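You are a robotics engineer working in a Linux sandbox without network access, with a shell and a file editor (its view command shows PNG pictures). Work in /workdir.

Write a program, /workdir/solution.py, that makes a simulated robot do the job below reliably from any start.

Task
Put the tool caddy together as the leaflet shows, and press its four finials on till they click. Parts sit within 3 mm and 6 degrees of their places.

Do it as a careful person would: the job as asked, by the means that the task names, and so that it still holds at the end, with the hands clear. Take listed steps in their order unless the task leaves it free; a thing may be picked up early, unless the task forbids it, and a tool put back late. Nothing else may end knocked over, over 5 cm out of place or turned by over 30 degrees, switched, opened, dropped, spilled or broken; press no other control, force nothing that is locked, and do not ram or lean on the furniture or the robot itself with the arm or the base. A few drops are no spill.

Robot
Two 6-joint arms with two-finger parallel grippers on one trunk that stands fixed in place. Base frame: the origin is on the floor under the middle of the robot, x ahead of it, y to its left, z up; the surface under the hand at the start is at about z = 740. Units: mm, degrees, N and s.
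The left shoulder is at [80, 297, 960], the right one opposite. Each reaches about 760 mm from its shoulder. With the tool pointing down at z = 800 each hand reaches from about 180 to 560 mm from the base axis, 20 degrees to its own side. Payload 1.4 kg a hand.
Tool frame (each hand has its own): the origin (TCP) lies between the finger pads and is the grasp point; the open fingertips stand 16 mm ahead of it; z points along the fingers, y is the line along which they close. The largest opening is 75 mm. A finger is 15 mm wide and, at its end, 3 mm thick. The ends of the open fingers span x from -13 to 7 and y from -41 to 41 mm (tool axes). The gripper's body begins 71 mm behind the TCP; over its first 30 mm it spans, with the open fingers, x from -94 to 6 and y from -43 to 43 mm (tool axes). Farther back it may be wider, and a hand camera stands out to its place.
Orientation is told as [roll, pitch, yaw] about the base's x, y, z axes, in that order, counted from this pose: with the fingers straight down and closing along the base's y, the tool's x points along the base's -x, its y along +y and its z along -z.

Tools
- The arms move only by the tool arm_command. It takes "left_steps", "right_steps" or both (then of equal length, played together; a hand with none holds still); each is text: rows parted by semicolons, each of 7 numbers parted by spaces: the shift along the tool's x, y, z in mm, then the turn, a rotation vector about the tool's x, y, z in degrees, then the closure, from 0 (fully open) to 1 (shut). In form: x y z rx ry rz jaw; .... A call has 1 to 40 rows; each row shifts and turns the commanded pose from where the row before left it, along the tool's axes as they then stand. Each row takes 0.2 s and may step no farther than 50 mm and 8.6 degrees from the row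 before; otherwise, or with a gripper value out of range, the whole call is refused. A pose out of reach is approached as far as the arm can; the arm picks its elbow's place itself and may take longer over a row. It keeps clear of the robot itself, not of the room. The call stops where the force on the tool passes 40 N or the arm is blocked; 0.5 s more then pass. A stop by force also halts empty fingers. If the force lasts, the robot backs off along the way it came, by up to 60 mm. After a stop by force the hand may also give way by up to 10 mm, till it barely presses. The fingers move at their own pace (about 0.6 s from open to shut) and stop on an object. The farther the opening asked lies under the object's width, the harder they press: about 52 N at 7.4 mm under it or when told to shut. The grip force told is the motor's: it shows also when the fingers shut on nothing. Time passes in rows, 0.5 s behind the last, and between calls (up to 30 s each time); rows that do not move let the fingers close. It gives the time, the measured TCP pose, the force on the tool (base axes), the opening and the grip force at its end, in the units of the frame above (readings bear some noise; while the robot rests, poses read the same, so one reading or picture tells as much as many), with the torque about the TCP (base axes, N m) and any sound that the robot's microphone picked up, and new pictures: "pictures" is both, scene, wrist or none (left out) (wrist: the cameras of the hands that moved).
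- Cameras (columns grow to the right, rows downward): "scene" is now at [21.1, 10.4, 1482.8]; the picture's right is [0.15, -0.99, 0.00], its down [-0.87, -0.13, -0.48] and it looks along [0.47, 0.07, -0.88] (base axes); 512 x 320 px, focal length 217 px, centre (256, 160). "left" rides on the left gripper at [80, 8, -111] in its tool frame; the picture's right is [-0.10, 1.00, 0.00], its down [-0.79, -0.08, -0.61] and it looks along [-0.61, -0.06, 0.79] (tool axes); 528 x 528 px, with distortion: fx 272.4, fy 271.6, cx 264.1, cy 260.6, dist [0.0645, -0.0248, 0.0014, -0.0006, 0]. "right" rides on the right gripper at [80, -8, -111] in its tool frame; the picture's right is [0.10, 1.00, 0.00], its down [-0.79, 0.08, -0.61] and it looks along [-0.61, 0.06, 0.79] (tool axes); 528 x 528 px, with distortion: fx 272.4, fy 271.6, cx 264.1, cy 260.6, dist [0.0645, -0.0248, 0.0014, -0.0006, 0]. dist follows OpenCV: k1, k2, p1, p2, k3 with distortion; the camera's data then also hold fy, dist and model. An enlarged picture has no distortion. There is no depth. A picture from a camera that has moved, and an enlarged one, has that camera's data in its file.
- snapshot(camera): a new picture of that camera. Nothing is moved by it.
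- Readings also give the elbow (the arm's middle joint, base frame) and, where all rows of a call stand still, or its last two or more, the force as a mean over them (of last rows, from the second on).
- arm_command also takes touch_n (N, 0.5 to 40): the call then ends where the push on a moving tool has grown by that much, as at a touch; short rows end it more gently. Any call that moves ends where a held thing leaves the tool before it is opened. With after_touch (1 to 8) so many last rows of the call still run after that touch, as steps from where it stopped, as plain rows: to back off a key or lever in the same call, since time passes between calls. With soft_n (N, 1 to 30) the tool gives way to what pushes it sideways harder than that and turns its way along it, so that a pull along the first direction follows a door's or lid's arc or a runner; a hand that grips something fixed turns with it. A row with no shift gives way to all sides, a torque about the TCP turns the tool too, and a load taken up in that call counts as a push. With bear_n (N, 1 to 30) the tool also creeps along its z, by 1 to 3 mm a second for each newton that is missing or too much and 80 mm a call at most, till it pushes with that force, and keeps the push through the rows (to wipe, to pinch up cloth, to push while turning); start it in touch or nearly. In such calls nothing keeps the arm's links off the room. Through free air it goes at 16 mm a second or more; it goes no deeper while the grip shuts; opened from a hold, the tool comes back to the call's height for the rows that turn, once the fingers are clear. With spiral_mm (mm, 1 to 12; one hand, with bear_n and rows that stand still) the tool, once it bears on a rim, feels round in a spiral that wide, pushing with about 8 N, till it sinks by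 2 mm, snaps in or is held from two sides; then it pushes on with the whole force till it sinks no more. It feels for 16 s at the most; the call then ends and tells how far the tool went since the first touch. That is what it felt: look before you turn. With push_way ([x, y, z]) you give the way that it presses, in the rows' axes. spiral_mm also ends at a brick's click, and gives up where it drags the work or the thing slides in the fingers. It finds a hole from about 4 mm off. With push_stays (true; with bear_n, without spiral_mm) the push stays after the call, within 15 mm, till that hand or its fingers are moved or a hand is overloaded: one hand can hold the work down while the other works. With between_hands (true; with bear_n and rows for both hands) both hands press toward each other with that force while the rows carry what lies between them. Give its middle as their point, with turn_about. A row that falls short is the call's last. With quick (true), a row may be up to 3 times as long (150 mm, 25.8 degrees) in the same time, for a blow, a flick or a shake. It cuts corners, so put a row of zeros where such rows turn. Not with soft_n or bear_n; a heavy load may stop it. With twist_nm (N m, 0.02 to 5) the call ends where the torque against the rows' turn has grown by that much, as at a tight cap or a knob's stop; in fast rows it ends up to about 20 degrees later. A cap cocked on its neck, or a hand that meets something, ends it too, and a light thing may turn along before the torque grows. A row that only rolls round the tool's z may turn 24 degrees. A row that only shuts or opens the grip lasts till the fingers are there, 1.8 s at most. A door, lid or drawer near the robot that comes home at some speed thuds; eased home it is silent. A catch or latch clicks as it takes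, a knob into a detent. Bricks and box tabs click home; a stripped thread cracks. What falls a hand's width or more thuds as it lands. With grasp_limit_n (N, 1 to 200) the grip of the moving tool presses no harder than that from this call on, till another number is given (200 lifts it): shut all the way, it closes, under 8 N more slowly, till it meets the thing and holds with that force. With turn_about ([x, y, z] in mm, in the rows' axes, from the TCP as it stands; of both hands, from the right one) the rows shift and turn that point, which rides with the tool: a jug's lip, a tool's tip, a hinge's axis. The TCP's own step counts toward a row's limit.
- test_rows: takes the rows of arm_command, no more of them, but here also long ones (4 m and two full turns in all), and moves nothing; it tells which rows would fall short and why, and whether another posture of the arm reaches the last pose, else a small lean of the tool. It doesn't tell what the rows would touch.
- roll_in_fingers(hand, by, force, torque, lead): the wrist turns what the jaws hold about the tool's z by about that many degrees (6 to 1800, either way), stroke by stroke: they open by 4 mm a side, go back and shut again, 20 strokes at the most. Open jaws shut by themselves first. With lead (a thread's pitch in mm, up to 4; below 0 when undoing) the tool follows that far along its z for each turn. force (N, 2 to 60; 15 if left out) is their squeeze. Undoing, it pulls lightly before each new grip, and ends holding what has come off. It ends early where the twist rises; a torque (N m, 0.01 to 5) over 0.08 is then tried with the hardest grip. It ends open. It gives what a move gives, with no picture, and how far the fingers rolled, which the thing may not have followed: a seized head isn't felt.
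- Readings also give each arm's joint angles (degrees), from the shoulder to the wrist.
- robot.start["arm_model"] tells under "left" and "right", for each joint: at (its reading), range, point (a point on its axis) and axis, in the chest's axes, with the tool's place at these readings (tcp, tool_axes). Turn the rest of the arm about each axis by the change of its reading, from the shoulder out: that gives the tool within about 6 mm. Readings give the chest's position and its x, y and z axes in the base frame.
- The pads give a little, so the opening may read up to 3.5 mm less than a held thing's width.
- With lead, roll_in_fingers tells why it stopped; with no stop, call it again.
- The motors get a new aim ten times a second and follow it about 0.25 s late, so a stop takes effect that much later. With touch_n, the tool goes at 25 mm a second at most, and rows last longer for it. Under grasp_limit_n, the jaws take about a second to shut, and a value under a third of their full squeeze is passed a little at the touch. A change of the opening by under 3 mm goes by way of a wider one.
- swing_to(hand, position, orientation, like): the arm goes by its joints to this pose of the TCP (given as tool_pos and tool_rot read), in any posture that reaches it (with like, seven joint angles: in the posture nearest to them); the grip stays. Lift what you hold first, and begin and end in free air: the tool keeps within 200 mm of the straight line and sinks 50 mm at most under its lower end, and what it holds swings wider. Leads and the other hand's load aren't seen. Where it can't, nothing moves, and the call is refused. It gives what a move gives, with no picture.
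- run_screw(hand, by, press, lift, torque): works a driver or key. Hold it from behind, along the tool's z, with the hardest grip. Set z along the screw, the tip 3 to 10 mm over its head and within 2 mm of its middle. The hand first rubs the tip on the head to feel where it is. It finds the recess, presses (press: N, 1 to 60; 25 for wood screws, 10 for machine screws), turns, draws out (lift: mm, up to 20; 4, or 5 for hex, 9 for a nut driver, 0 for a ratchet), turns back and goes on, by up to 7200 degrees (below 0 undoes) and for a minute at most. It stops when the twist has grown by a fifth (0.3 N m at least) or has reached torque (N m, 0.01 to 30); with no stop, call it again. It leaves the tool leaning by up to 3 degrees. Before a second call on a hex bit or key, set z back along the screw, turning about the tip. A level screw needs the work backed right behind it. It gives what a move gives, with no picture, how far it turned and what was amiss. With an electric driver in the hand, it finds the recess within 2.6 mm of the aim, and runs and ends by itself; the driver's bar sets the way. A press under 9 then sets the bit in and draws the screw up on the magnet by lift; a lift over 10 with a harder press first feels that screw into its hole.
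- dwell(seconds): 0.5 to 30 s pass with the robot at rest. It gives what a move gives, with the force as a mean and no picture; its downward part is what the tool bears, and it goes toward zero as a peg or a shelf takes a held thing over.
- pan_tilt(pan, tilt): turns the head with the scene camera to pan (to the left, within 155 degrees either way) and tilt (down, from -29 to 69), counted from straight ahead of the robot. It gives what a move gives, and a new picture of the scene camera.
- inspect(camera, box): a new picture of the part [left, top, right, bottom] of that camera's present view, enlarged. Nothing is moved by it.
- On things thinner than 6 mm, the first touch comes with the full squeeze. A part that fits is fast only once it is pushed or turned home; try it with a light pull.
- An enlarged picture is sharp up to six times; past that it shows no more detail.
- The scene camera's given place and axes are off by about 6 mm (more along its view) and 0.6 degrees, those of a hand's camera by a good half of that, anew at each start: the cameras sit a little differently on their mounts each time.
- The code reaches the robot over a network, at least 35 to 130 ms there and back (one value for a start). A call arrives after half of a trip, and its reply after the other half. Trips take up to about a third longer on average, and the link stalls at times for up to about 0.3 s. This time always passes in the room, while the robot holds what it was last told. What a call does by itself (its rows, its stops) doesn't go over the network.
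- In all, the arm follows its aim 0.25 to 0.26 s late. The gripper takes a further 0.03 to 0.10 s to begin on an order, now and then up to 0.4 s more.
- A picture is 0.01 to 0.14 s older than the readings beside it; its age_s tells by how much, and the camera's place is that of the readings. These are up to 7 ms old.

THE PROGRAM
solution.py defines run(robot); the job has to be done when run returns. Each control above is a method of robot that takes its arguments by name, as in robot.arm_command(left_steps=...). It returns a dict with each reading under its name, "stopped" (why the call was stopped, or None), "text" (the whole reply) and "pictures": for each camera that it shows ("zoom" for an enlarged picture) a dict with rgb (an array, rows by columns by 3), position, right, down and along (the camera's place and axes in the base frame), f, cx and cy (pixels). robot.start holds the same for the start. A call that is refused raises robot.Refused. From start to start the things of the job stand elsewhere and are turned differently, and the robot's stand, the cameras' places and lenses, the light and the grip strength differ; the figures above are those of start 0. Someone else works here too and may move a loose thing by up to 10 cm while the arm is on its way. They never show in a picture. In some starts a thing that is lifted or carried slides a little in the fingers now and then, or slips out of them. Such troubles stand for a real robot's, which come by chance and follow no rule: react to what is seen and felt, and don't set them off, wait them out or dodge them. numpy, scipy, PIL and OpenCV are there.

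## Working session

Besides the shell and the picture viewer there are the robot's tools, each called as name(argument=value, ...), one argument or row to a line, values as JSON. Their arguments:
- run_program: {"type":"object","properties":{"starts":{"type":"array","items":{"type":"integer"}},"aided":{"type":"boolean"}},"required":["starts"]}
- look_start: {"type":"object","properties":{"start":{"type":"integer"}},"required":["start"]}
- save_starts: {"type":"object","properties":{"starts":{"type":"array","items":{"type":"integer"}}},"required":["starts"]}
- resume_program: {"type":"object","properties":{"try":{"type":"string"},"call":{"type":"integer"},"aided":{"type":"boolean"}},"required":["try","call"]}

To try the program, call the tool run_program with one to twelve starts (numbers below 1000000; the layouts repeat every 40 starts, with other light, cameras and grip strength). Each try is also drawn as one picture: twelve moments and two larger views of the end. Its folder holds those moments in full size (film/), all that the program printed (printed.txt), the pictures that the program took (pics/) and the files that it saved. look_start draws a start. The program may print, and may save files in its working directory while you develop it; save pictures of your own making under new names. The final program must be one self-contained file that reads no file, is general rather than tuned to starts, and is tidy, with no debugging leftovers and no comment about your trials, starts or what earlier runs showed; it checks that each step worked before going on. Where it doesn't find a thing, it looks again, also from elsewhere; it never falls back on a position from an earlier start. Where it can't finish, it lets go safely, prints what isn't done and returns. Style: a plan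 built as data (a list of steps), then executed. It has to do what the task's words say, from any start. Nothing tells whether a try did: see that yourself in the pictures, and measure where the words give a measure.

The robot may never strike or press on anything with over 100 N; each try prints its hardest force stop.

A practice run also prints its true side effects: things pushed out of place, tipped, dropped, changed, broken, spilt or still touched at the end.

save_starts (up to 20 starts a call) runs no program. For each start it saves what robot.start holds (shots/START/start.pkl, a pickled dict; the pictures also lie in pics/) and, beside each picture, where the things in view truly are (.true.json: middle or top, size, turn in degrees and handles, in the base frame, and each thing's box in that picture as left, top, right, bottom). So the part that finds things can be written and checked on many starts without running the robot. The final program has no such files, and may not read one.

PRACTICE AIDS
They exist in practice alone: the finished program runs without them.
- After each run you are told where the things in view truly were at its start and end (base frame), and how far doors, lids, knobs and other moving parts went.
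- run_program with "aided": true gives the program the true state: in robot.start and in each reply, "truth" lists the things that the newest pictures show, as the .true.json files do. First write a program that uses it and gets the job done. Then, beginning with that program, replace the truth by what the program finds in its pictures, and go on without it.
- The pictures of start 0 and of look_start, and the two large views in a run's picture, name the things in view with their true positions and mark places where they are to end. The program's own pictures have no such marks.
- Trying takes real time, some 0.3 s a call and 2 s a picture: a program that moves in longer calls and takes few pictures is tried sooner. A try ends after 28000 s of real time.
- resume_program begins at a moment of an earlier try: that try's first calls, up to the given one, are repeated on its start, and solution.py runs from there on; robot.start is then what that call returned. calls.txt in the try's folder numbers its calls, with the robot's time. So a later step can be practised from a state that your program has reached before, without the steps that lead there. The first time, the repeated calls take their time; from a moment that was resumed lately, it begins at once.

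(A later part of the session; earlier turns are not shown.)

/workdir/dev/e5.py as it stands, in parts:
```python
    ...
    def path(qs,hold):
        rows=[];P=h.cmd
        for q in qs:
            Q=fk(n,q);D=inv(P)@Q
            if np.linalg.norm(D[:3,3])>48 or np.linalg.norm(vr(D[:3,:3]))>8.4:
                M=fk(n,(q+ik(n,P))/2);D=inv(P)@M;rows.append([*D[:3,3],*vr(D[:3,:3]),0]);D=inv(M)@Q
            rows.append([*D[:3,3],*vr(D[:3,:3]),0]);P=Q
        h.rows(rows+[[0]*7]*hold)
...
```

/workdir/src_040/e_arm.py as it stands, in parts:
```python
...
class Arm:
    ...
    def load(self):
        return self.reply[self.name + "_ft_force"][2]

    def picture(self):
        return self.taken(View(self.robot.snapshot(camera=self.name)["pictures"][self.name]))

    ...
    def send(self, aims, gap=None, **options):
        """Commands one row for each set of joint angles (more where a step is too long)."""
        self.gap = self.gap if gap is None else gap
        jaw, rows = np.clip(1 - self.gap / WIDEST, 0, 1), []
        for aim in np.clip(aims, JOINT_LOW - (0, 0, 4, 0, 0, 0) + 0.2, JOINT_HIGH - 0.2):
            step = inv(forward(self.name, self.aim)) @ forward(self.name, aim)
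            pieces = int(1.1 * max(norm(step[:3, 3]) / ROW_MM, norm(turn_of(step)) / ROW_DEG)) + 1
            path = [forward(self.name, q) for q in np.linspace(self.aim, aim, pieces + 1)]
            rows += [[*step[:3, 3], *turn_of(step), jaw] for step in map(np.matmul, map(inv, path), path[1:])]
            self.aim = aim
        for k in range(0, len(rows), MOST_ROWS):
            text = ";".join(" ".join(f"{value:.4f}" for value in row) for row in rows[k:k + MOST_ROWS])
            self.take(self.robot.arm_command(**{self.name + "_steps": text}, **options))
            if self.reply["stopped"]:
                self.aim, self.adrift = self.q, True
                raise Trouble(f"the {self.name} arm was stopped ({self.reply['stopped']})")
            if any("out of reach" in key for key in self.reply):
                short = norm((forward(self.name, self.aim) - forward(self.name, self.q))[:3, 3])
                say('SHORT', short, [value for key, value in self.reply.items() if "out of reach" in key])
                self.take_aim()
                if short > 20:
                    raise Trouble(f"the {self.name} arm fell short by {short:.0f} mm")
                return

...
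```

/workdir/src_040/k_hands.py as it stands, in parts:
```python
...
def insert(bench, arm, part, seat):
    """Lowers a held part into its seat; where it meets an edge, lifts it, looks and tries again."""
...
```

View /workdir/runs/040_start406/film.png

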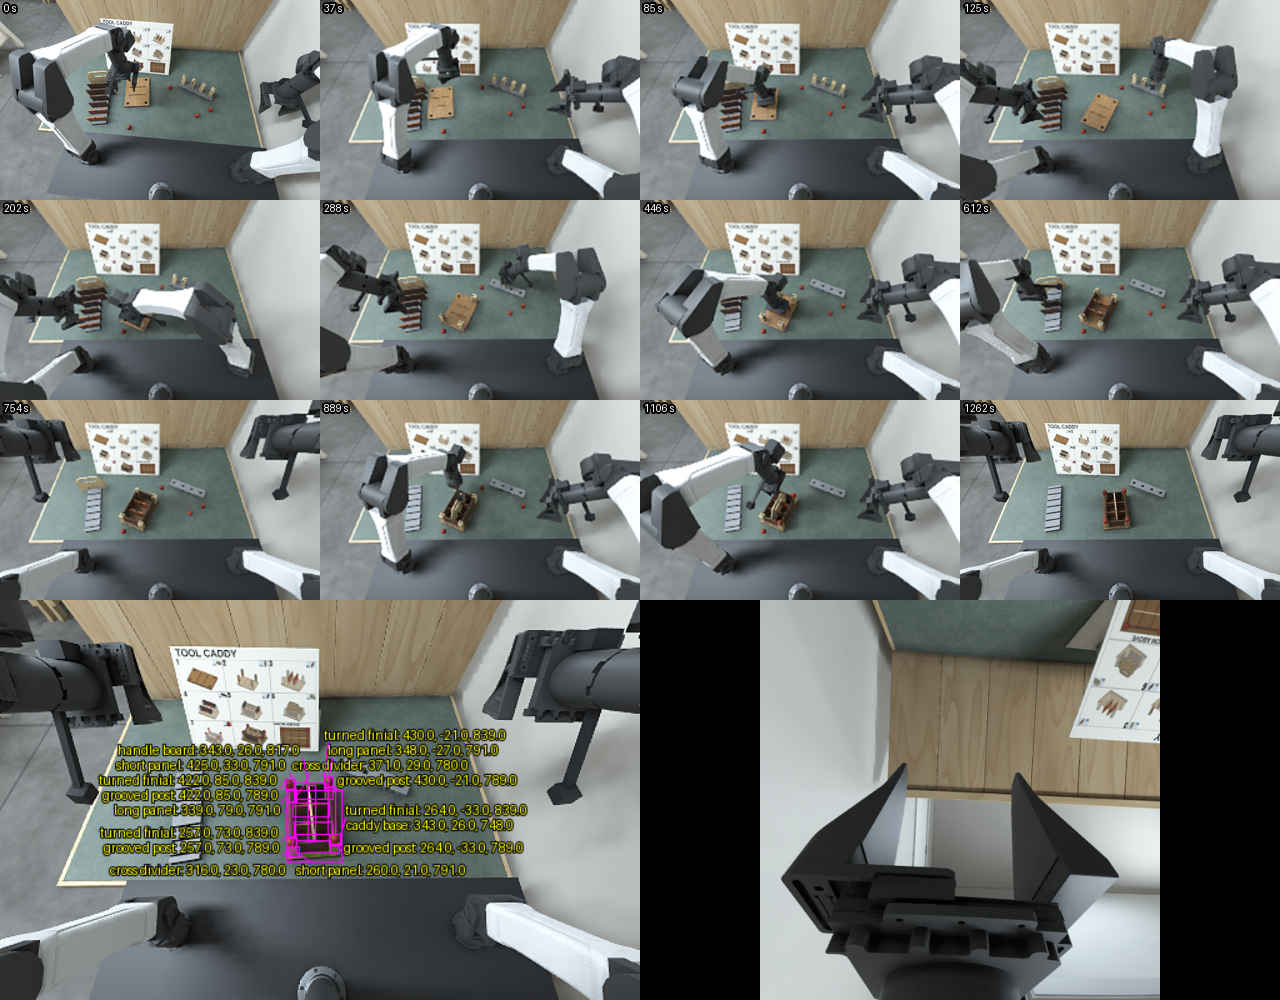

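View /workdir/runs/040_start400/film.png

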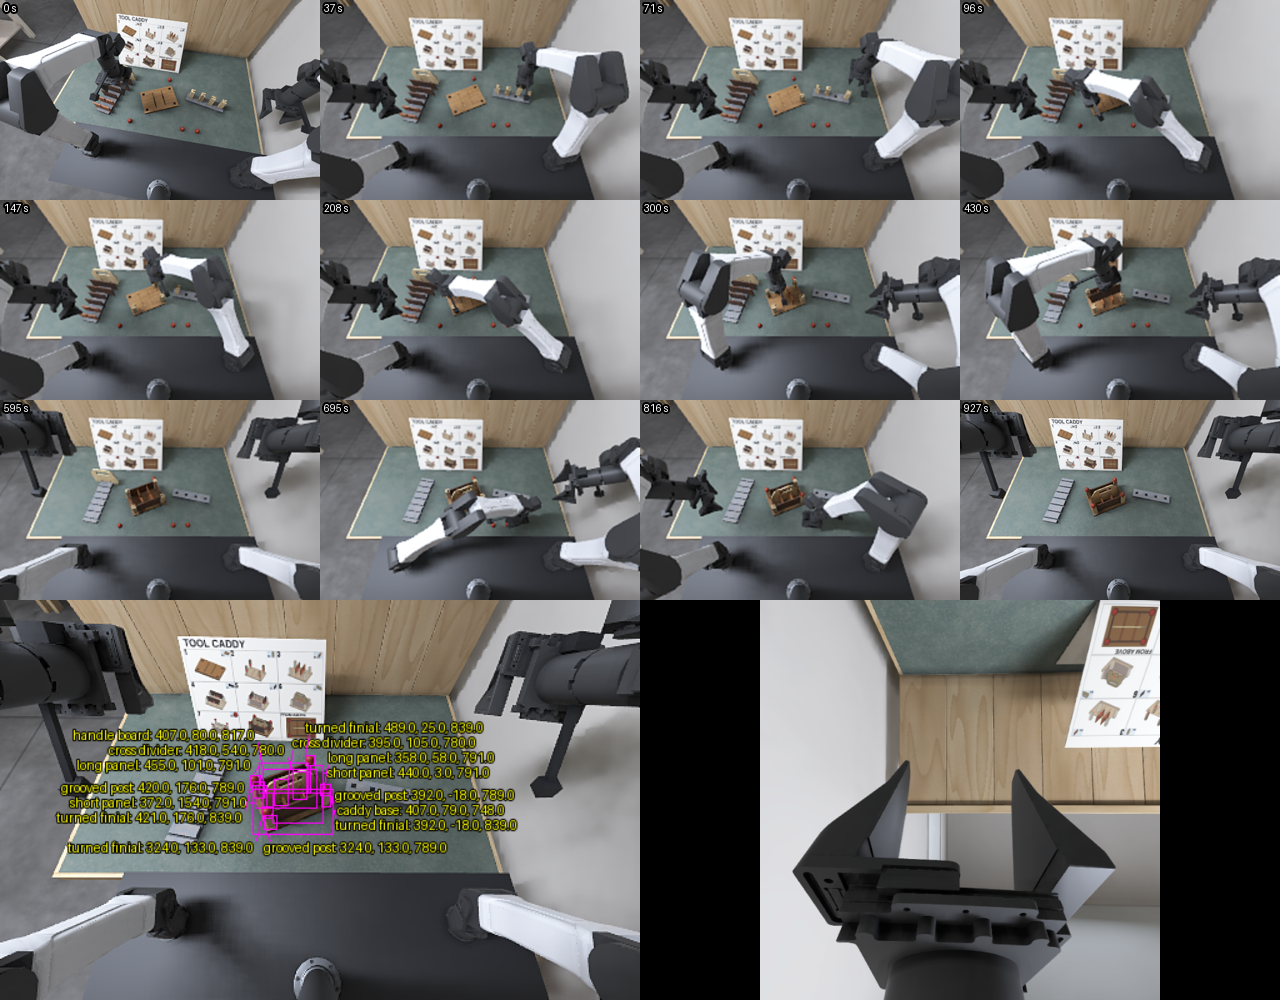

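```bash
cd /workdir && awk '$2>1040' runs/040_start406/calls.txt | tr '\n' ';' | sed 's/arm_command/A/g; s/snapshot/S/g; s/inspect/I/g; s/ s / /g'; echo; python - <<'E'
import glob,json
for f in sorted(glob.glob('runs/040_start406/pics/*.json'),key=lambda f:int(f.split('/')[-1].split('_')[0]))[-75:]:
    d=json.load(open(f)); print(f.split('/')[-1][:-5],[round(x) for x in d.get('position',[0,0,0])],d.get('time_s',''),end='; ')
E
ls runs/040_start406/film
```

```text
640 1040.9 A;641 1047.9 A;642 1048.0 S;643 1049.9 A;644 1052.1 A;645 1052.2 S;646 1054.7 A;647 1056.3 A;648 1057.5 A;649 1058.6 A;650 1061.0 A;651 1062.6 A;652 1069.3 A;653 1069.3 S;654 1069.8 S;655 1070.2 I;656 1072.5 A;657 1074.6 A;658 1074.7 S;659 1074.8 I;660 1075.3 I;661 1077.7 A;662 1079.8 A;663 1081.0 A;664 1083.2 A;665 1083.2 S;666 1083.3 I;667 1083.8 I;668 1087.9 A;669 1089.0 A;670 1090.2 A;671 1091.6 A;672 1094.0 A;673 1094.8 swing_to;674 1100.0 A;675 1106.2 A;676 1106.2 S;677 1106.6 I;678 1109.3 A;679 1111.5 A;680 1111.5 S;681 1112.0 I;682 1116.6 A;683 1117.8 A;684 1118.8 A;685 1120.1 A;686 1121.5 A;687 1122.9 A;688 1124.2 A;689 1125.6 A;690 1127.0 A;691 1128.4 A;692 1129.8 A;693 1131.2 A;694 1132.4 A;695 1133.3 A;696 1136.5 A;697 1137.3 swing_to;698 1137.4 S;699 1141.5 A;700 1146.7 A;701 1146.8 S;702 1148.5 A;703 1150.7 A;704 1150.8 S;705 1153.3 A;706 1154.4 A;707 1155.9 A;708 1158.3 A;709 1159.9 A;710 1170.1 A;711 1173.2 A;712 1173.3 S;713 1174.8 A;714 1177.0 A;715 1179.2 A;716 1180.3 A;717 1181.3 A;718 1183.7 A;719 1184.5 swing_to;720 1184.5 S;721 1192.3 A;722 1197.5 A;723 1197.6 S;724 1199.2 A;725 1201.4 A;726 1201.5 S;727 1204.0 A;728 1205.5 A;729 1206.7 A;730 1207.7 A;731 1210.0 A;732 1211.6 A;733 1216.5 A;734 1216.6 S;735 1217.7 S;736 1218.0 I;737 1220.4 A;738 1222.5 A;739 1223.9 A;740 1226.1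 A;741 1226.2 S;742 1226.2 I;743 1228.6 I;744 1230.9 A;745 1233.1 A;746 1233.2 S;747 1233.2 I;748 1235.1 I;749 1239.0 A;750 1240.1 A;751 1241.4 A;752 1242.4 A;753 1244.8 A;754 1245.5 swing_to;755 1246.7 A;756 1249.1 A;757 1251.5 A;758 1252.3 swing_to;759 1257.2 A;760 1262.0 A;
570_left [260, -54, 914] ; 573_left [276, -61, 872] ; 581_left [330, 95, 976] ; 582_right [205, -360, 1033] ; 583_zoom [205, -360, 1033] ; 586_left [329, 93, 937] ; 587_zoom [329, 93, 937] ; 588_zoom [205, -360, 1032] ; 591_left [331, 93, 937] ; 592_zoom [331, 93, 937] ; 593_zoom [205, -360, 1032] ; 603_left [334, 93, 942] ; 604_zoom [334, 93, 942] ; 605_zoom [204, -360, 1031] ; 608_left [331, 93, 938] ; 609_zoom [331, 93, 938] ; 610_zoom [204, -360, 1031] ; 622_left [336, 91, 967] ; 623_zoom [203, -360, 1031] ; 631_zoom [21, 0, 1482] ; 632_zoom [21, 0, 1482] ; 633_zoom [21, 0, 1482] ; 634_zoom [21, 0, 1482] ; 635_zoom [21, 0, 1482] ; 636_zoom [21, 0, 1482] ; 637_zoom [21, 0, 1482] ; 640_left [368, 215, 1018] ; 641_zoom [205, -359, 1031] ; 644_left [370, 204, 978] ; 645_zoom [205, -359, 1030] ; 653_left [327, 94, 975] ; 654_right [204, -359, 1030] ; 655_zoom [204, -359, 1030] ; 660_left [330, 93, 940] ; 661_zoom [330, 93, 940] ; 662_zoom [204, -359, 1029] ; 672_right [269, -290, 929] ; 675_right [276, -287, 888] ; 682_right [449, -52, 1004] ; 683_left [242, 440, 1033] ; 684_zoom [242, 440, 1033] ; 687_right [451, -52, 963] ; 688_zoom [451, -52, 963] ; 689_zoom [242, 440, 1033] ; 699_right [382, -90, 910] ; 702_right [404, -82, 870] ; 710_right [302, -6, 980] ; 711_left [204, 441, 1036] ; 712_zoom [204, 441, 1036] ; 715_right [304, -5, 940] ; 716_zoom [304, -5, 940] ; 717_zoom [204, 441, 1036] ; 722_right [305, -5, 943] ; 723_zoom [305, -5, 943] ; 724_zoom [203, 441, 1035] ; 734_left [250, 167, 1035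] ; 735_zoom [204, -360, 1034] ; 738_left [247, 165, 994] ; 739_zoom [204, -361, 1033] ; 756_left [232, 16, 1009] ; 759_left [247, 192, 965] ; 762_left [234, 205, 923] ; 771_left [413, -143, 942] ; 779_left [414, -141, 936] ; 782_right [320, -190, 928] ; 785_right [323, -187, 887] ; 793_right [202, -9, 1001] ; 794_left [204, 401, 1032] ; 795_zoom [204, 401, 1032] ; 800_right [203, -11, 960] ; 801_zoom [203, -11, 960] ; 802_zoom [203, 401, 1032] ; 806_right [202, -13, 960] ; 807_zoom [202, -13, 960] ; 808_zoom [203, 401, 1032] ; 00_0s.png
01_37s.png
02_85s.png
03_125s.png
04_202s.png
05_288s.png
06_446s.png
07_612s.png
08_754s.png
09_889s.png
10_1106s.png
11_1262s.png
```

```bash
cd /workdir && python - <<'E'
import sys; sys.path.insert(0,'dev')
import cv2,numpy as np
P='runs/040_start406/pics/'
ims=[cv2.resize(cv2.imread(P+n+'.png'),(330,330)) for n in ('592_zoom','604_zoom','609_zoom','622_left','593_zoom','605_zoom','610_zoom','623_zoom','644_left','645_zoom','661_zoom','662_zoom')]
cv2.imwrite('pics/m406.png',np.vstack([np.hstack(ims[k:k+4]) for k in (0,4,8)]))
E
```

```text
(no output)
```

View /workdir/pics/m406.png

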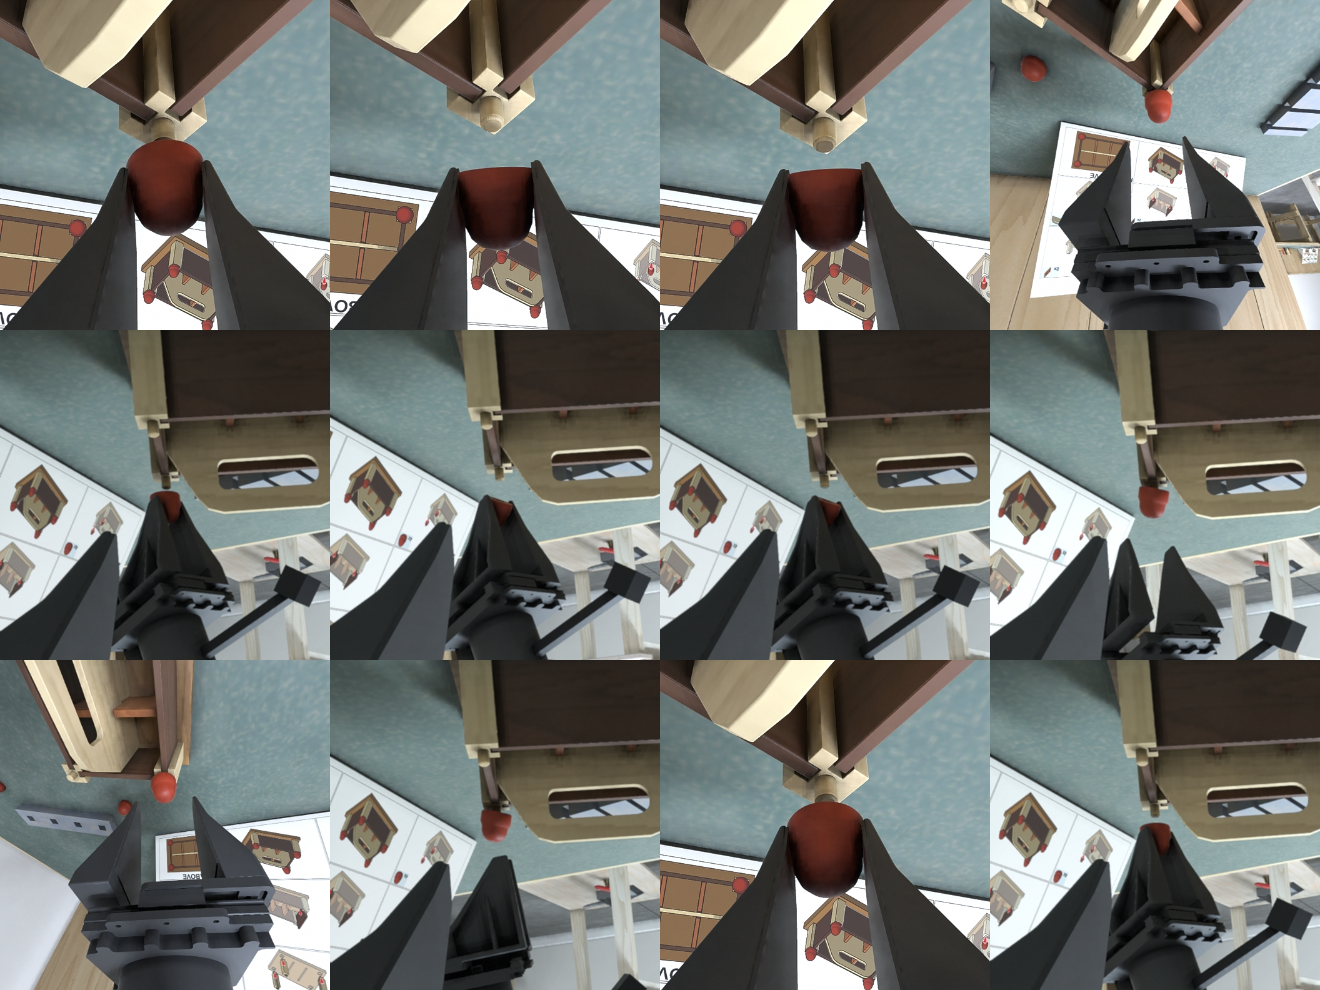

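run_program(
  starts=[420,421,422,424,426,427,428,429,430,433,436,439],
)

```text
start 420: the program ran to its end; ended at 1066 s after 680 calls; force stops 0; side effects: none; picture: runs/041_start420/film.png
truly, at the start (base frame, mm): caddy base middle [575.0, 48.0, 748.0], turned -102.0 degrees; grooved post middle [466.0, -127.0, 793.0], turned -100.0 degrees; grooved post middle [456.0, -184.0, 793.0], turned 170.0 degrees; grooved post middle [446.0, -242.0, 793.0], turned -10.0 degrees; grooved post middle [436.0, -299.0, 793.0], turned -100.0 degrees; cross divider middle [359.0, 285.0, 777.0], turned -82.0 degrees; short panel middle [442.0, 297.0, 781.0], turned -82.0 degrees; long panel middle [525.0, 309.0, 781.0], turned -82.0 degrees; cross divider middle [400.0, 291.0, 777.0], turned -82.0 degrees; short panel middle [484.0, 303.0, 781.0], turned -82.0 degrees; long panel middle [567.0, 314.0, 781.0], turned -82.0 degrees; handle board middle [608.0, 320.0, 807.0], turned -82.0 degrees; turned finial middle [393.0, 14.0, 753.0], turned -13.0 degrees; turned finial middle [419.0, -46.0, 753.0], turned 105.0 degrees; turned finial middle [586.0, -391.0, 753.0], turned 171.0 degrees; turned finial middle [364.0, -120.0, 753.0], turned -28.0 degrees
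truly, at the end (base frame, mm): caddy base middle [394.0, 42.0, 748.0], turned -102.0 degrees; grooved post middle [360.0, 135.0, 789.0], turned -102.0 degrees; grooved post middle [464.0, 112.0, 789.0], turned 168.0 degrees; grooved post middle [428.0, -50.0, 789.0], turned 78.0 degrees; grooved post middle [325.0, -27.0, 789.0], turned -12.0 degrees; cross divider middle [387.0, 16.0, 780.0], turned -12.0 degrees; short panel middle [376.0, -39.0, 791.0], turned -13.0 degrees; long panel middle [342.0, 54.0, 791.0], turned -102.0 degrees; cross divider middle [400.0, 71.0, 780.0], turned -13.0 degrees; short panel middle [412.0, 124.0, 791.0], turned -13.0 degrees; long panel middle [446.0, 32.0, 791.0], turned -103.0 degrees; handle board middle [393.0, 43.0, 817.0], turned -103.0 degrees; turned finial middle [428.0, -50.0, 839.0], turned -82.0 degrees; turned finial middle [360.0, 135.0, 839.0], turned 99.0 degrees; turned finial middle [325.0, -27.0, 839.0], turned -140.0 degrees; turned finial middle [464.0, 112.0, 839.0], turned 36.0 degrees
The caddy is put together.

start 421: the program ran to its end; ended at 1290 s after 783 calls; force stops 0; side effects: none; picture: runs/041_start421/film.png
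truly, at the start (base frame, mm): caddy base middle [392.0, 125.0, 748.0], turned -156.0 degrees; grooved post middle [450.0, -163.0, 793.0], turned -85.0 degrees; grooved post middle [455.0, -221.0, 793.0], turned -175.0 degrees; grooved post middle [459.0, -279.0, 793.0], turned 5.0 degrees; grooved post middle [464.0, -337.0, 793.0], turned -85.0 degrees; cross divider middle [311.0, 352.0, 777.0], turned -83.0 degrees; short panel middle [394.0, 363.0, 781.0], turned -83.0 degrees; long panel middle [478.0, 373.0, 781.0], turned -83.0 degrees; cross divider middle [353.0, 357.0, 777.0], turned -83.0 degrees; short panel middle [436.0, 368.0, 781.0], turned -83.0 degrees; long panel middle [519.0, 379.0, 781.0], turned -83.0 degrees; handle board middle [561.0, 384.0, 807.0], turned -83.0 degrees; turned finial middle [387.0, -416.0, 753.0], turned 123.0 degrees; turned finial middle [532.0, -171.0, 753.0], turned -132.0 degrees; turned finial middle [325.0, -128.0, 753.0], turned 175.0 degrees; turned finial middle [341.0, -50.0, 753.0], turned -88.0 degrees
truly, at the end (base frame, mm): caddy base middle [329.0, 62.0, 748.0], turned -156.0 degrees; grooved post middle [384.0, 144.0, 789.0], turned -156.0 degrees; grooved post middle [275.0, -20.0, 789.0], turned 24.0 degrees; grooved post middle [232.0, 77.0, 789.0], turned -66.0 degrees; cross divider middle [303.0, 51.0, 780.0], turned 114.0 degrees; short panel middle [253.0, 28.0, 791.0], turned 114.0 degrees; long panel middle [307.0, 111.0, 791.0], turned -156.0 degrees; cross divider middle [354.0, 73.0, 780.0], turned 114.0 degrees; short panel middle [405.0, 96.0, 791.0], turned 114.0 degrees; long panel middle [351.0, 13.0, 791.0], turned -156.0 degrees; handle board middle [328.0, 62.0, 817.0],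 turned -157.0 degrees; turned finial middle [232.0, 77.0, 839.0], turned -153.0 degrees; turned finial middle [312.0, -84.0, 751.0], turned -6.0 degrees; turned finial middle [275.0, -20.0, 839.0], turned 92.0 degrees; turned finial middle [427.0, 47.0, 839.0], turned -177.0 degrees; post rack middle [458.0, -250.0, 750.0], turned -85.0 degrees
Trouble in the step 'press the four finials on': the fingers did not shut on the finial.
Trouble in the step 'press the four finials on': the finial is not where it was.
Trouble in the step 'press the four finials on': the finial is not where it was.
Trouble in the step 'press the four finials on': the finial is not where it was.
Trouble in the step 'press the four finials on': the finial is not where it was.
Not done: press the four finials on; put the racks back; take the hands away

start 422: the program ran to its end; ended at 957 s after 593 calls; force stops 0; side effects: none; picture: runs/041_start422/film.png
truly, at the start (base frame, mm): caddy base middle [459.0, -22.0, 748.0], turned 112.0 degrees; grooved post middle [452.0, -192.0, 793.0], turned -89.0 degrees; grooved post middle [453.0, -250.0, 793.0], turned -179.0 degrees; grooved post middle [453.0, -308.0, 793.0], turned 1.0 degrees; grooved post middle [454.0, -366.0, 793.0], turned -89.0 degrees; cross divider middle [290.0, 215.0, 777.0], turned -79.0 degrees; short panel middle [373.0, 231.0, 781.0], turned -79.0 degrees; long panel middle [455.0, 246.0, 781.0], turned -79.0 degrees; cross divider middle [331.0, 223.0, 777.0], turned -79.0 degrees; short panel middle [414.0, 238.0, 781.0], turned -79.0 degrees; long panel middle [496.0, 254.0, 781.0], turned -79.0 degrees; handle board middle [538.0, 262.0, 807.0], turned -79.0 degrees; turned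 finial middle [533.0, -461.0, 753.0], turned 120.0 degrees; turned finial middle [629.0, -137.0, 753.0], turned -131.0 degrees; turned finial middle [639.0, -238.0, 753.0], turned 144.0 degrees; turned finial middle [392.0, -192.0, 753.0], turned 108.0 degrees
truly, at the end (base frame, mm): caddy base middle [367.0, 42.0, 748.0], turned 112.0 degrees; grooved post middle [287.0, 99.0, 789.0], turned -68.0 degrees; grooved post middle [385.0, 139.0, 789.0], turned -158.0 degrees; grooved post middle [448.0, -15.0, 789.0], turned 113.0 degrees; grooved post middle [349.0, -55.0, 789.0], turned 22.0 degrees; cross divider middle [356.0, 68.0, 780.0], turned 22.0 degrees; short panel middle [398.0, -36.0, 791.0], turned 22.0 degrees; long panel middle [416.0, 62.0, 791.0], turned -68.0 degrees; cross divider middle [378.0, 16.0, 780.0], turned 22.0 degrees; short panel middle [335.0, 119.0, 791.0], turned 22.0 degrees; long panel middle [318.0, 22.0, 791.0], turned -68.0 degrees; handle board middle [368.0, 43.0, 817.0], turned -67.0 degrees; turned finial middle [448.0, -15.0, 839.0], turned 111.0 degrees; turned finial middle [349.0, -55.0, 839.0], turned 179.0 degrees; turned finial middle [385.0, 139.0, 839.0], turned -143.0 degrees; turned finial middle [287.0, 99.0, 839.0], turned -92.0 degrees
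The caddy is put together.

start 424: the program ran to its end; ended at 1018 s after 620 calls; force stops 0; side effects: none; picture: runs/041_start424/film.png
truly, at the start (base frame, mm): caddy base middle [456.0, -63.0, 748.0], turned 157.0 degrees; grooved post middle [422.0, -277.0, 793.0], turned -67.0 degrees; grooved post middle [445.0, -331.0, 793.0], turned -157.0 degrees; grooved post middle [467.0, -384.0, 793.0], turned 23.0 degrees; grooved post middle [490.0, -437.0, 793.0], turned -67.0 degrees; cross divider middle [270.0, 211.0, 777.0], turned -88.0 degrees; short panel middle [354.0, 214.0, 781.0], turned -88.0 degrees; long panel middle [438.0, 216.0, 781.0], turned -88.0 degrees; cross divider middle [312.0, 212.0, 777.0], turned -88.0 degrees; short panel middle [396.0, 215.0, 781.0], turned -88.0 degrees; long panel middle [480.0, 218.0, 781.0], turned -88.0 degrees; handle board middle [522.0, 219.0, 807.0], turned -88.0 degrees; turned finial middle [605.0, -248.0, 753.0], turned -105.0 degrees; turned finial middle [630.0, -392.0, 753.0], turned 2.0 degrees; turned finial middle [341.0, -223.0, 753.0], turned 16.0 degrees; turned finial middle [289.0, -246.0, 753.0], turned 14.0 degrees
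truly, at the end (base frame, mm): caddy base middle [397.0, -60.0, 748.0], turned 157.0 degrees; grooved post middle [300.0, -77.0, 789.0], turned -23.0 degrees; grooved post middle [340.0, 21.0, 789.0], turned -113.0 degrees; grooved post middle [494.0, -42.0, 789.0], turned 157.0 degrees; grooved post middle [453.0, -140.0, 789.0], turned 68.0 degrees; cross divider middle [423.0, -71.0, 780.0], turned -113.0 degrees; short panel middle [474.0, -91.0, 791.0], turned -113.0 degrees; long panel middle [376.0, -108.0, 791.0], turned -23.0 degrees; cross divider middle [371.0, -49.0, 780.0], turned -113.0 degrees; short panel middle [320.0, -27.0, 791.0], turned -113.0 degrees; long panel middle [417.0, -10.0, 791.0], turned -22.0 degrees; handle board middle [396.0, -60.0, 817.0], turned -22.0 degrees; turned finial middle [300.0, -77.0, 839.0], turned 22.0 degrees; turned finial middle [494.0, -42.0, 839.0], turned 42.0 degrees; turned finial middle [340.0, 21.0, 839.0], turned 91.0 degrees; turned finial middle [453.0, -140.0, 839.0], turned -134.0 degrees
The caddy is put together.

start 426: the program ran to its end; ended at 984 s after 589 calls; force stops 1, the hardest at 40 N; side effects: none; picture: runs/041_start426/film.png
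truly, at the start (base frame, mm): caddy base middle [470.0, 32.0, 748.0], turned -95.0 degrees; grooved post middle [456.0, -163.0, 793.0], turned -101.0 degrees; grooved post middle [445.0, -220.0, 793.0], turned 169.0 degrees; grooved post middle [434.0, -277.0, 793.0], turned -11.0 degrees; grooved post middle [423.0, -334.0, 793.0], turned -101.0 degrees; cross divider middle [284.0, 303.0, 777.0], turned -94.0 degrees; short panel middle [368.0, 296.0, 781.0], turned -94.0 degrees; long panel middle [451.0, 290.0, 781.0], turned -94.0 degrees; cross divider middle [326.0, 299.0, 777.0], turned -94.0 degrees; short panel middle [410.0, 293.0, 781.0], turned -94.0 degrees; long panel middle [493.0, 287.0, 781.0], turned -94.0 degrees; handle board middle [535.0, 284.0, 807.0], turned -94.0 degrees; turned finial middle [330.0, -366.0, 753.0], turned 25.0 degrees; turned finial middle [600.0, -221.0, 753.0], turned -10.0 degrees; turned finial middle [348.0, -253.0, 753.0], turned -102.0 degrees; turned finial middle [279.0, -90.0, 753.0], turned 125.0 degrees
truly, at the end (base frame, mm): caddy base middle [347.0, 66.0, 748.0], turned -95.0 degrees; grooved post middle [302.0, 154.0, 789.0], turned -95.0 degrees; grooved post middle [408.0, 144.0, 789.0], turned 175.0 degrees; grooved post middle [392.0, -22.0, 789.0], turned 85.0 degrees; grooved post middle [286.0, -12.0, 789.0], turned -5.0 degrees; cross divider middle [344.0, 38.0, 780.0], turned 175.0 degrees; short panel middle [355.0, 148.0, 791.0], turned 174.0 degrees; long panel middle [294.0, 71.0, 791.0], turned 84.0 degrees; cross divider middle [349.0, 94.0, 780.0], turned 175.0 degrees; short panel middle [338.0, -17.0, 791.0], turned -5.0 degrees; long panel middle [400.0, 61.0, 791.0], turned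 85.0 degrees; handle board middle [347.0, 66.0, 817.0], turned 85.0 degrees; turned finial middle [392.0, -22.0, 839.0], turned 124.0 degrees; turned finial middle [302.0, 154.0, 839.0], turned 18.0 degrees; turned finial middle [286.0, -12.0, 839.0], turned -2.0 degrees; turned finial middle [408.0, 144.0, 839.0], turned -119.0 degrees
The caddy is put together.

start 427: the program ran to its end; ended at 1030 s after 630 calls; force stops 0; side effects: none; picture: runs/041_start427/film.png
truly, at the start (base frame, mm): caddy base middle [506.0, -32.0, 748.0], turned -84.0 degrees; grooved post middle [341.0, -168.0, 793.0], turned -83.0 degrees; grooved post middle [348.0, -225.0, 793.0], turned -173.0 degrees; grooved post middle [355.0, -283.0, 793.0], turned 7.0 degrees; grooved post middle [362.0, -341.0, 793.0], turned -83.0 degrees; cross divider middle [280.0, 244.0, 777.0], turned -83.0 degrees; short panel middle [363.0, 254.0, 781.0], turned -83.0 degrees; long panel middle [446.0, 263.0, 781.0], turned -83.0 degrees; cross divider middle [321.0, 249.0, 777.0], turned -83.0 degrees; short panel middle [405.0, 258.0, 781.0], turned -83.0 degrees; long panel middle [488.0, 268.0, 781.0], turned -83.0 degrees; handle board middle [530.0, 273.0, 807.0], turned -83.0 degrees; turned finial middle [289.0, 164.0, 753.0], turned 169.0 degrees; turned finial middle [361.0, 84.0, 753.0], turned 165.0 degrees; turned finial middle [471.0, -346.0, 753.0], turned 126.0 degrees; turned finial middle [246.0, -399.0, 753.0], turned 42.0 degrees
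truly, at the end (base frame, mm): caddy base middle [386.0, 5.0, 748.0], turned -82.0 degrees; grooved post middle [428.0, 94.0, 789.0], turned -172.0 degrees; grooved post middle [322.0, 79.0, 789.0], turned -82.0 degrees; grooved post middle [451.0, -71.0, 789.0], turned 98.0 degrees; grooved post middle [345.0, -85.0, 789.0], turned 7.0 degrees; cross divider middle [391.0, -23.0, 780.0], turned 8.0 degrees; short panel middle [375.0, 87.0, 791.0], turned 8.0 degrees; long panel middle [440.0, 11.0, 791.0], turned -82.0 degrees; cross divider middle [383.0, 33.0, 780.0], turned 8.0 degrees; short panel middle [398.0, -78.0, 791.0], turned 7.0 degrees; long panel middle [334.0, -3.0, 791.0], turned -82.0 degrees; handle board middle [387.0, 5.0, 817.0], turned -82.0 degrees; turned finial middle [428.0, 94.0, 839.0], turned -61.0 degrees; turned finial middle [322.0, 79.0, 839.0], turned 89.0 degrees; turned finial middle [345.0, -85.0, 839.0], turned -92.0 degrees; turned finial middle [451.0, -71.0, 839.0], turned 151.0 degrees
The caddy is put together.

start 428: the program ran to its end; ended at 1126 s after 667 calls; force stops 0; side effects: none; picture: runs/041_start428/film.png
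truly, at the start (base frame, mm): caddy base middle [427.0, 15.0, 748.0], turned -101.0 degrees; grooved post middle [389.0, -253.0, 793.0], turned -97.0 degrees; grooved post middle [382.0, -311.0, 793.0], turned 173.0 degrees; grooved post middle [374.0, -368.0, 793.0], turned -7.0 degrees; grooved post middle [367.0, -426.0, 793.0], turned -97.0 degrees; cross divider middle [323.0, 292.0, 777.0], turned -104.0 degrees; short panel middle [404.0, 272.0, 781.0], turned -104.0 degrees; long panel middle [486.0, 251.0, 781.0], turned -104.0 degrees; cross divider middle [363.0, 282.0, 777.0], turned -104.0 degrees; short panel middle [445.0, 262.0, 781.0], turned -104.0 degrees; long panel middle [526.0, 241.0, 781.0], turned -104.0 degrees; handle board middle [567.0, 231.0, 807.0], turned -104.0 degrees; turned finial middle [279.0, 26.0, 753.0], turned -42.0 degrees; turned finial middle [288.0, -266.0, 753.0], turned 80.0 degrees; turned finial middle [266.0, -128.0, 753.0], turned -160.0 degrees; panel rack middle [445.0, 262.0, 750.0], turned -104.0 degrees
truly, at the end (base frame, mm): caddy base middle [406.0, 11.0, 748.0], turned -100.0 degrees; grooved post middle [339.0, -61.0, 789.0], turned -11.0 degrees; grooved post middle [368.0, 102.0, 789.0], turned -100.0 degrees; grooved post middle [473.0, 83.0, 789.0], turned 170.0 degrees; grooved post middle [443.0, -80.0, 789.0], turned 80.0 degrees; cross divider middle [410.0, 39.0, 780.0], turned 170.0 degrees; short panel middle [390.0, -71.0, 791.0], turned 170.0 degrees; long panel middle [458.0, 2.0, 791.0], turned 80.0 degrees; cross divider middle [400.0, -17.0, 780.0], turned 170.0 degrees; short panel middle [420.0, 93.0, 791.0], turned 170.0 degrees; long panel middle [353.0, 21.0, 791.0], turned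 80.0 degrees; handle board middle [405.0, 11.0, 817.0], turned 80.0 degrees; turned finial middle [368.0, 102.0, 839.0], turned 100.0 degrees; turned finial middle [443.0, -80.0, 839.0], turned -87.0 degrees; turned finial middle [339.0, -61.0, 839.0], turned 131.0 degrees; turned finial middle [473.0, 83.0, 839.0], turned -49.0 degrees
Trouble in the step 'press the four finials on': the finial is not where it was.
The caddy is put together.

start 429: the program ran to its end; ended at 1067 s after 630 calls; force stops 0; side effects: none; picture: runs/041_start429/film.png
truly, at the start (base frame, mm): caddy base middle [500.0, 54.0, 748.0], turned -121.0 degrees; grooved post middle [553.0, -161.0, 793.0], turned -91.0 degrees; grooved post middle [552.0, -219.0, 793.0], turned 179.0 degrees; grooved post middle [550.0, -277.0, 793.0], turned -1.0 degrees; grooved post middle [549.0, -334.0, 793.0], turned -91.0 degrees; cross divider middle [445.0, 409.0, 777.0], turned -117.0 degrees; short panel middle [520.0, 372.0, 781.0], turned -117.0 degrees; long panel middle [595.0, 334.0, 781.0], turned -117.0 degrees; cross divider middle [483.0, 390.0, 777.0], turned -117.0 degrees; short panel middle [558.0, 353.0, 781.0], turned -117.0 degrees; long panel middle [633.0, 315.0, 781.0], turned -117.0 degrees; handle board middle [670.0, 297.0, 807.0], turned -117.0 degrees; turned finial middle [356.0, -189.0, 753.0], turned -25.0 degrees; turned finial middle [618.0, -161.0, 753.0], turned 73.0 degrees; turned finial middle [488.0, -372.0, 753.0], turned -53.0 degrees; turned finial middle [424.0, -435.0, 753.0], turned -169.0 degrees
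truly, at the end (base frame, mm): caddy base middle [378.0, 4.0, 748.0], turned -90.0 degrees; grooved post middle [326.0, -79.0, 789.0], turned 0.0 degrees; grooved post middle [431.0, 88.0, 789.0], turned -180.0 degrees; grooved post middle [432.0, -79.0, 789.0], turned 91.0 degrees; grooved post middle [325.0, 87.0, 789.0], turned -90.0 degrees; cross divider middle [377.0, -25.0, 780.0], turned -180.0 degrees; short panel middle [377.0, 87.0, 791.0], turned -179.0 degrees; long panel middle [431.0, 5.0, 791.0], turned 90.0 degrees; cross divider middle [377.0, 31.0, 780.0], turned -180.0 degrees; short panel middle [378.0, -79.0, 791.0], turned 180.0 degrees; long panel middle [325.0, 4.0, 791.0], turned 90.0 degrees; handle board middle [377.0, 3.0, 817.0], turned 90.0 degrees; turned finial middle [325.0, 87.0, 839.0], turned 79.0 degrees; turned finial middle [431.0, 88.0, 839.0], turned 108.0 degrees; turned finial middle [326.0, -79.0, 839.0], turned -9.0 degrees; turned finial middle [432.0, -79.0, 839.0], turned 147.0 degrees
The caddy is put together.

start 430: the program ran to its end; ended at 991 s after 634 calls; force stops 0; side effects: none; picture: runs/041_start430/film.png
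truly, at the start (base frame, mm): caddy base middle [459.0, 95.0, 748.0], turned -113.0 degrees; grooved post middle [373.0, -170.0, 793.0], turned -112.0 degrees; grooved post middle [351.0, -224.0, 793.0], turned 158.0 degrees; grooved post middle [329.0, -277.0, 793.0], turned -22.0 degrees; grooved post middle [307.0, -331.0, 793.0], turned -112.0 degrees; cross divider middle [191.0, 289.0, 777.0], turned -73.0 degrees; short panel middle [271.0, 314.0, 781.0], turned -73.0 degrees; long panel middle [351.0, 339.0, 781.0], turned -73.0 degrees; cross divider middle [231.0, 302.0, 777.0], turned -73.0 degrees; short panel middle [311.0, 327.0, 781.0], turned -73.0 degrees; long panel middle [391.0, 351.0, 781.0], turned -73.0 degrees; handle board middle [432.0, 364.0, 807.0], turned -73.0 degrees; turned finial middle [229.0, -219.0, 753.0], turned 155.0 degrees; turned finial middle [265.0, 60.0, 753.0], turned 62.0 degrees; turned finial middle [489.0, -215.0, 753.0], turned 97.0 degrees; turned finial middle [321.0, -94.0, 753.0], turned -93.0 degrees
truly, at the end (base frame, mm): caddy base middle [371.0, 24.0, 748.0], turned -113.0 degrees; grooved post middle [289.0, -31.0, 789.0], turned -23.0 degrees; grooved post middle [386.0, -74.0, 789.0], turned 66.0 degrees; grooved post middle [355.0, 121.0, 789.0], turned -113.0 degrees; cross divider middle [359.0, -1.0, 780.0], turned -23.0 degrees; short panel middle [404.0, 100.0, 791.0], turned -24.0 degrees; long panel middle [419.0, 2.0, 791.0], turned -114.0 degrees; cross divider middle [382.0, 50.0, 780.0], turned -23.0 degrees; short panel middle [337.0, -52.0, 791.0], turned -24.0 degrees; long panel middle [322.0, 46.0, 791.0], turned -114.0 degrees; handle board middle [370.0, 25.0, 817.0], turned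 -113.0 degrees; turned finial middle [289.0, -31.0, 839.0], turned 55.0 degrees; turned finial middle [386.0, -74.0, 839.0], turned -111.0 degrees; turned finial middle [355.0, 121.0, 839.0], turned 102.0 degrees; turned finial middle [453.0, 79.0, 839.0], turned -11.0 degrees; panel rack middle [314.0, 327.0, 750.0], turned -72.0 degrees
The caddy is put together.

start 433: the program ran to its end; ended at 1211 s after 750 calls; force stops 0; side effects: none; picture: runs/041_start433/film.png
truly, at the start (base frame, mm): caddy base middle [475.0, 3.0, 748.0], turned -18.0 degrees; grooved post middle [610.0, -178.0, 793.0], turned -105.0 degrees; grooved post middle [595.0, -234.0, 793.0], turned 165.0 degrees; grooved post middle [580.0, -290.0, 793.0], turned -15.0 degrees; grooved post middle [566.0, -347.0, 793.0], turned -105.0 degrees; cross divider middle [432.0, 190.0, 777.0], turned -62.0 degrees; short panel middle [506.0, 230.0, 781.0], turned -62.0 degrees; long panel middle [580.0, 270.0, 781.0], turned -62.0 degrees; cross divider middle [469.0, 210.0, 777.0], turned -62.0 degrees; short panel middle [543.0, 250.0, 781.0], turned -62.0 degrees; long panel middle [617.0, 289.0, 781.0], turned -62.0 degrees; handle board middle [654.0, 309.0, 807.0], turned -62.0 degrees; turned finial middle [318.0, -71.0, 753.0], turned 95.0 degrees; turned finial middle [367.0, -326.0, 753.0], turned 17.0 degrees; turned finial middle [417.0, -293.0, 753.0], turned -163.0 degrees; turned finial middle [389.0, -222.0, 753.0], turned -157.0 degrees
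truly, at the end (base frame, mm): caddy base middle [407.0, -33.0, 748.0], turned -18.0 degrees; grooved post middle [311.0, -57.0, 789.0], turned -18.0 degrees; grooved post middle [503.0, -8.0, 789.0], turned 162.0 degrees; grooved post middle [469.0, -109.0, 789.0], turned 73.0 degrees; grooved post middle [345.0, 43.0, 789.0], turned -108.0 degrees; cross divider middle [433.0, -42.0, 780.0], turned -108.0 degrees; short panel middle [486.0, -58.0, 791.0], turned -109.0 degrees; long panel middle [390.0, -84.0, 791.0], turned -18.0 degrees; cross divider middle [379.0, -25.0, 780.0], turned -108.0 degrees; short panel middle [328.0, -7.0, 791.0], turned -108.0 degrees; long panel middle [423.0, 18.0, 791.0], turned -18.0 degrees; handle board middle [406.0, -34.0, 817.0], turned -18.0 degrees; turned finial middle [345.0, 43.0, 839.0], turned -130.0 degrees; turned finial middle [469.0, -109.0, 839.0], turned -42.0 degrees; turned finial middle [311.0, -57.0, 839.0], turned 138.0 degrees; turned finial middle [503.0, -8.0, 839.0], turned -144.0 degrees
Trouble in the step 'slide the two long panels between the posts': the finial is not where it was.
The caddy is put together.

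start 436: the program ran to its end; ended at 1126 s after 718 calls; force stops 0; side effects: none; picture: runs/041_start436/film.png
truly, at the start (base frame, mm): caddy base middle [519.0, 235.0, 748.0], turned -177.0 degrees; grooved post middle [450.0, 3.0, 793.0], turned -98.0 degrees; grooved post middle [442.0, -54.0, 793.0], turned 172.0 degrees; grooved post middle [433.0, -111.0, 793.0], turned -8.0 degrees; grooved post middle [425.0, -169.0, 793.0], turned -98.0 degrees; cross divider middle [411.0, 385.0, 777.0], turned -76.0 degrees; short panel middle [492.0, 405.0, 781.0], turned -76.0 degrees; long panel middle [574.0, 426.0, 781.0], turned -76.0 degrees; cross divider middle [451.0, 395.0, 777.0], turned -76.0 degrees; short panel middle [533.0, 416.0, 781.0], turned -76.0 degrees; long panel middle [614.0, 436.0, 781.0], turned -76.0 degrees; handle board middle [655.0, 447.0, 807.0], turned -76.0 degrees; turned finial middle [533.0, 126.0, 753.0], turned -3.0 degrees; turned finial middle [586.0, -287.0, 753.0], turned 174.0 degrees; turned finial middle [374.0, -280.0, 753.0], turned -7.0 degrees; turned finial middle [689.0, -165.0, 753.0], turned -125.0 degrees
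truly, at the end (base frame, mm): caddy base middle [422.0, 141.0, 748.0], turned -177.0 degrees; grooved post middle [503.0, 198.0, 789.0], turned -177.0 degrees; grooved post middle [508.0, 92.0, 789.0], turned 93.0 degrees; grooved post middle [342.0, 84.0, 789.0], turned 3.0 degrees; grooved post middle [337.0, 190.0, 789.0], turned -87.0 degrees; cross divider middle [450.0, 142.0, 780.0], turned -87.0 degrees; short panel middle [506.0, 145.0, 791.0], turned -87.0 degrees; long panel middle [424.0, 88.0, 791.0], turned 2.0 degrees; cross divider middle [394.0, 139.0, 780.0], turned -87.0 degrees; short panel middle [339.0, 138.0, 791.0], turned -88.0 degrees; long panel middle [421.0, 194.0, 791.0], turned 2.0 degrees; handle board middle [422.0, 140.0, 817.0], turned -177.0 degrees; turned finial middle [503.0, 198.0, 839.0], turned 58.0 degrees; turned finial middle [337.0, 190.0, 839.0], turned -139.0 degrees; turned finial middle [342.0, 84.0, 839.0], turned -49.0 degrees; turned finial middle [508.0, 92.0, 839.0], turned -68.0 degrees
The caddy is put together.

start 439: the program ran to its end; ended at 1189 s after 693 calls; force stops 0; side effects: none; picture: runs/041_start439/film.png
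truly, at the start (base frame, mm): caddy base middle [491.0, 60.0, 748.0], turned 21.0 degrees; grooved post middle [525.0, -113.0, 793.0], turned -95.0 degrees; grooved post middle [520.0, -170.0, 793.0], turned 175.0 degrees; grooved post middle [515.0, -228.0, 793.0], turned -5.0 degrees; grooved post middle [510.0, -286.0, 793.0], turned -95.0 degrees; cross divider middle [456.0, 365.0, 777.0], turned -91.0 degrees; short panel middle [540.0, 364.0, 781.0], turned -91.0 degrees; long panel middle [624.0, 363.0, 781.0], turned -91.0 degrees; cross divider middle [498.0, 364.0, 777.0], turned -91.0 degrees; short panel middle [582.0, 363.0, 781.0], turned -91.0 degrees; long panel middle [666.0, 362.0, 781.0], turned -91.0 degrees; handle board middle [708.0, 361.0, 807.0], turned -91.0 degrees; turned finial middle [424.0, -222.0, 753.0], turned 74.0 degrees; turned finial middle [369.0, -161.0, 753.0], turned -29.0 degrees; turned finial middle [585.0, -176.0, 753.0], turned 83.0 degrees; turned finial middle [672.0, -159.0, 753.0], turned 103.0 degrees
truly, at the end (base frame, mm): caddy base middle [397.0, 4.0, 748.0], turned 82.0 degrees; grooved post middle [356.0, 94.0, 789.0], turned -98.0 degrees; grooved post middle [462.0, 78.0, 789.0], turned 171.0 degrees; grooved post middle [437.0, -86.0, 789.0], turned 82.0 degrees; grooved post middle [332.0, -71.0, 789.0], turned -8.0 degrees; cross divider middle [392.0, -24.0, 780.0], turned 171.0 degrees; short panel middle [409.0, 86.0, 791.0], turned 172.0 degrees; long panel middle [449.0, -4.0, 791.0], turned 81.0 degrees; cross divider middle [400.0, 31.0, 780.0], turned 171.0 degrees; short panel middle [384.0, -79.0, 791.0], turned 172.0 degrees; long panel middle [344.0, 11.0, 791.0], turned 82.0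 degrees; handle board middle [396.0, 3.0, 817.0], turned 81.0 degrees; turned finial middle [437.0, -86.0, 839.0], turned 14.0 degrees; turned finial middle [332.0, -71.0, 839.0], turned 101.0 degrees; turned finial middle [356.0, 94.0, 839.0], turned 104.0 degrees; turned finial middle [462.0, 78.0, 839.0], turned 168.0 degrees
The caddy is put together.
```

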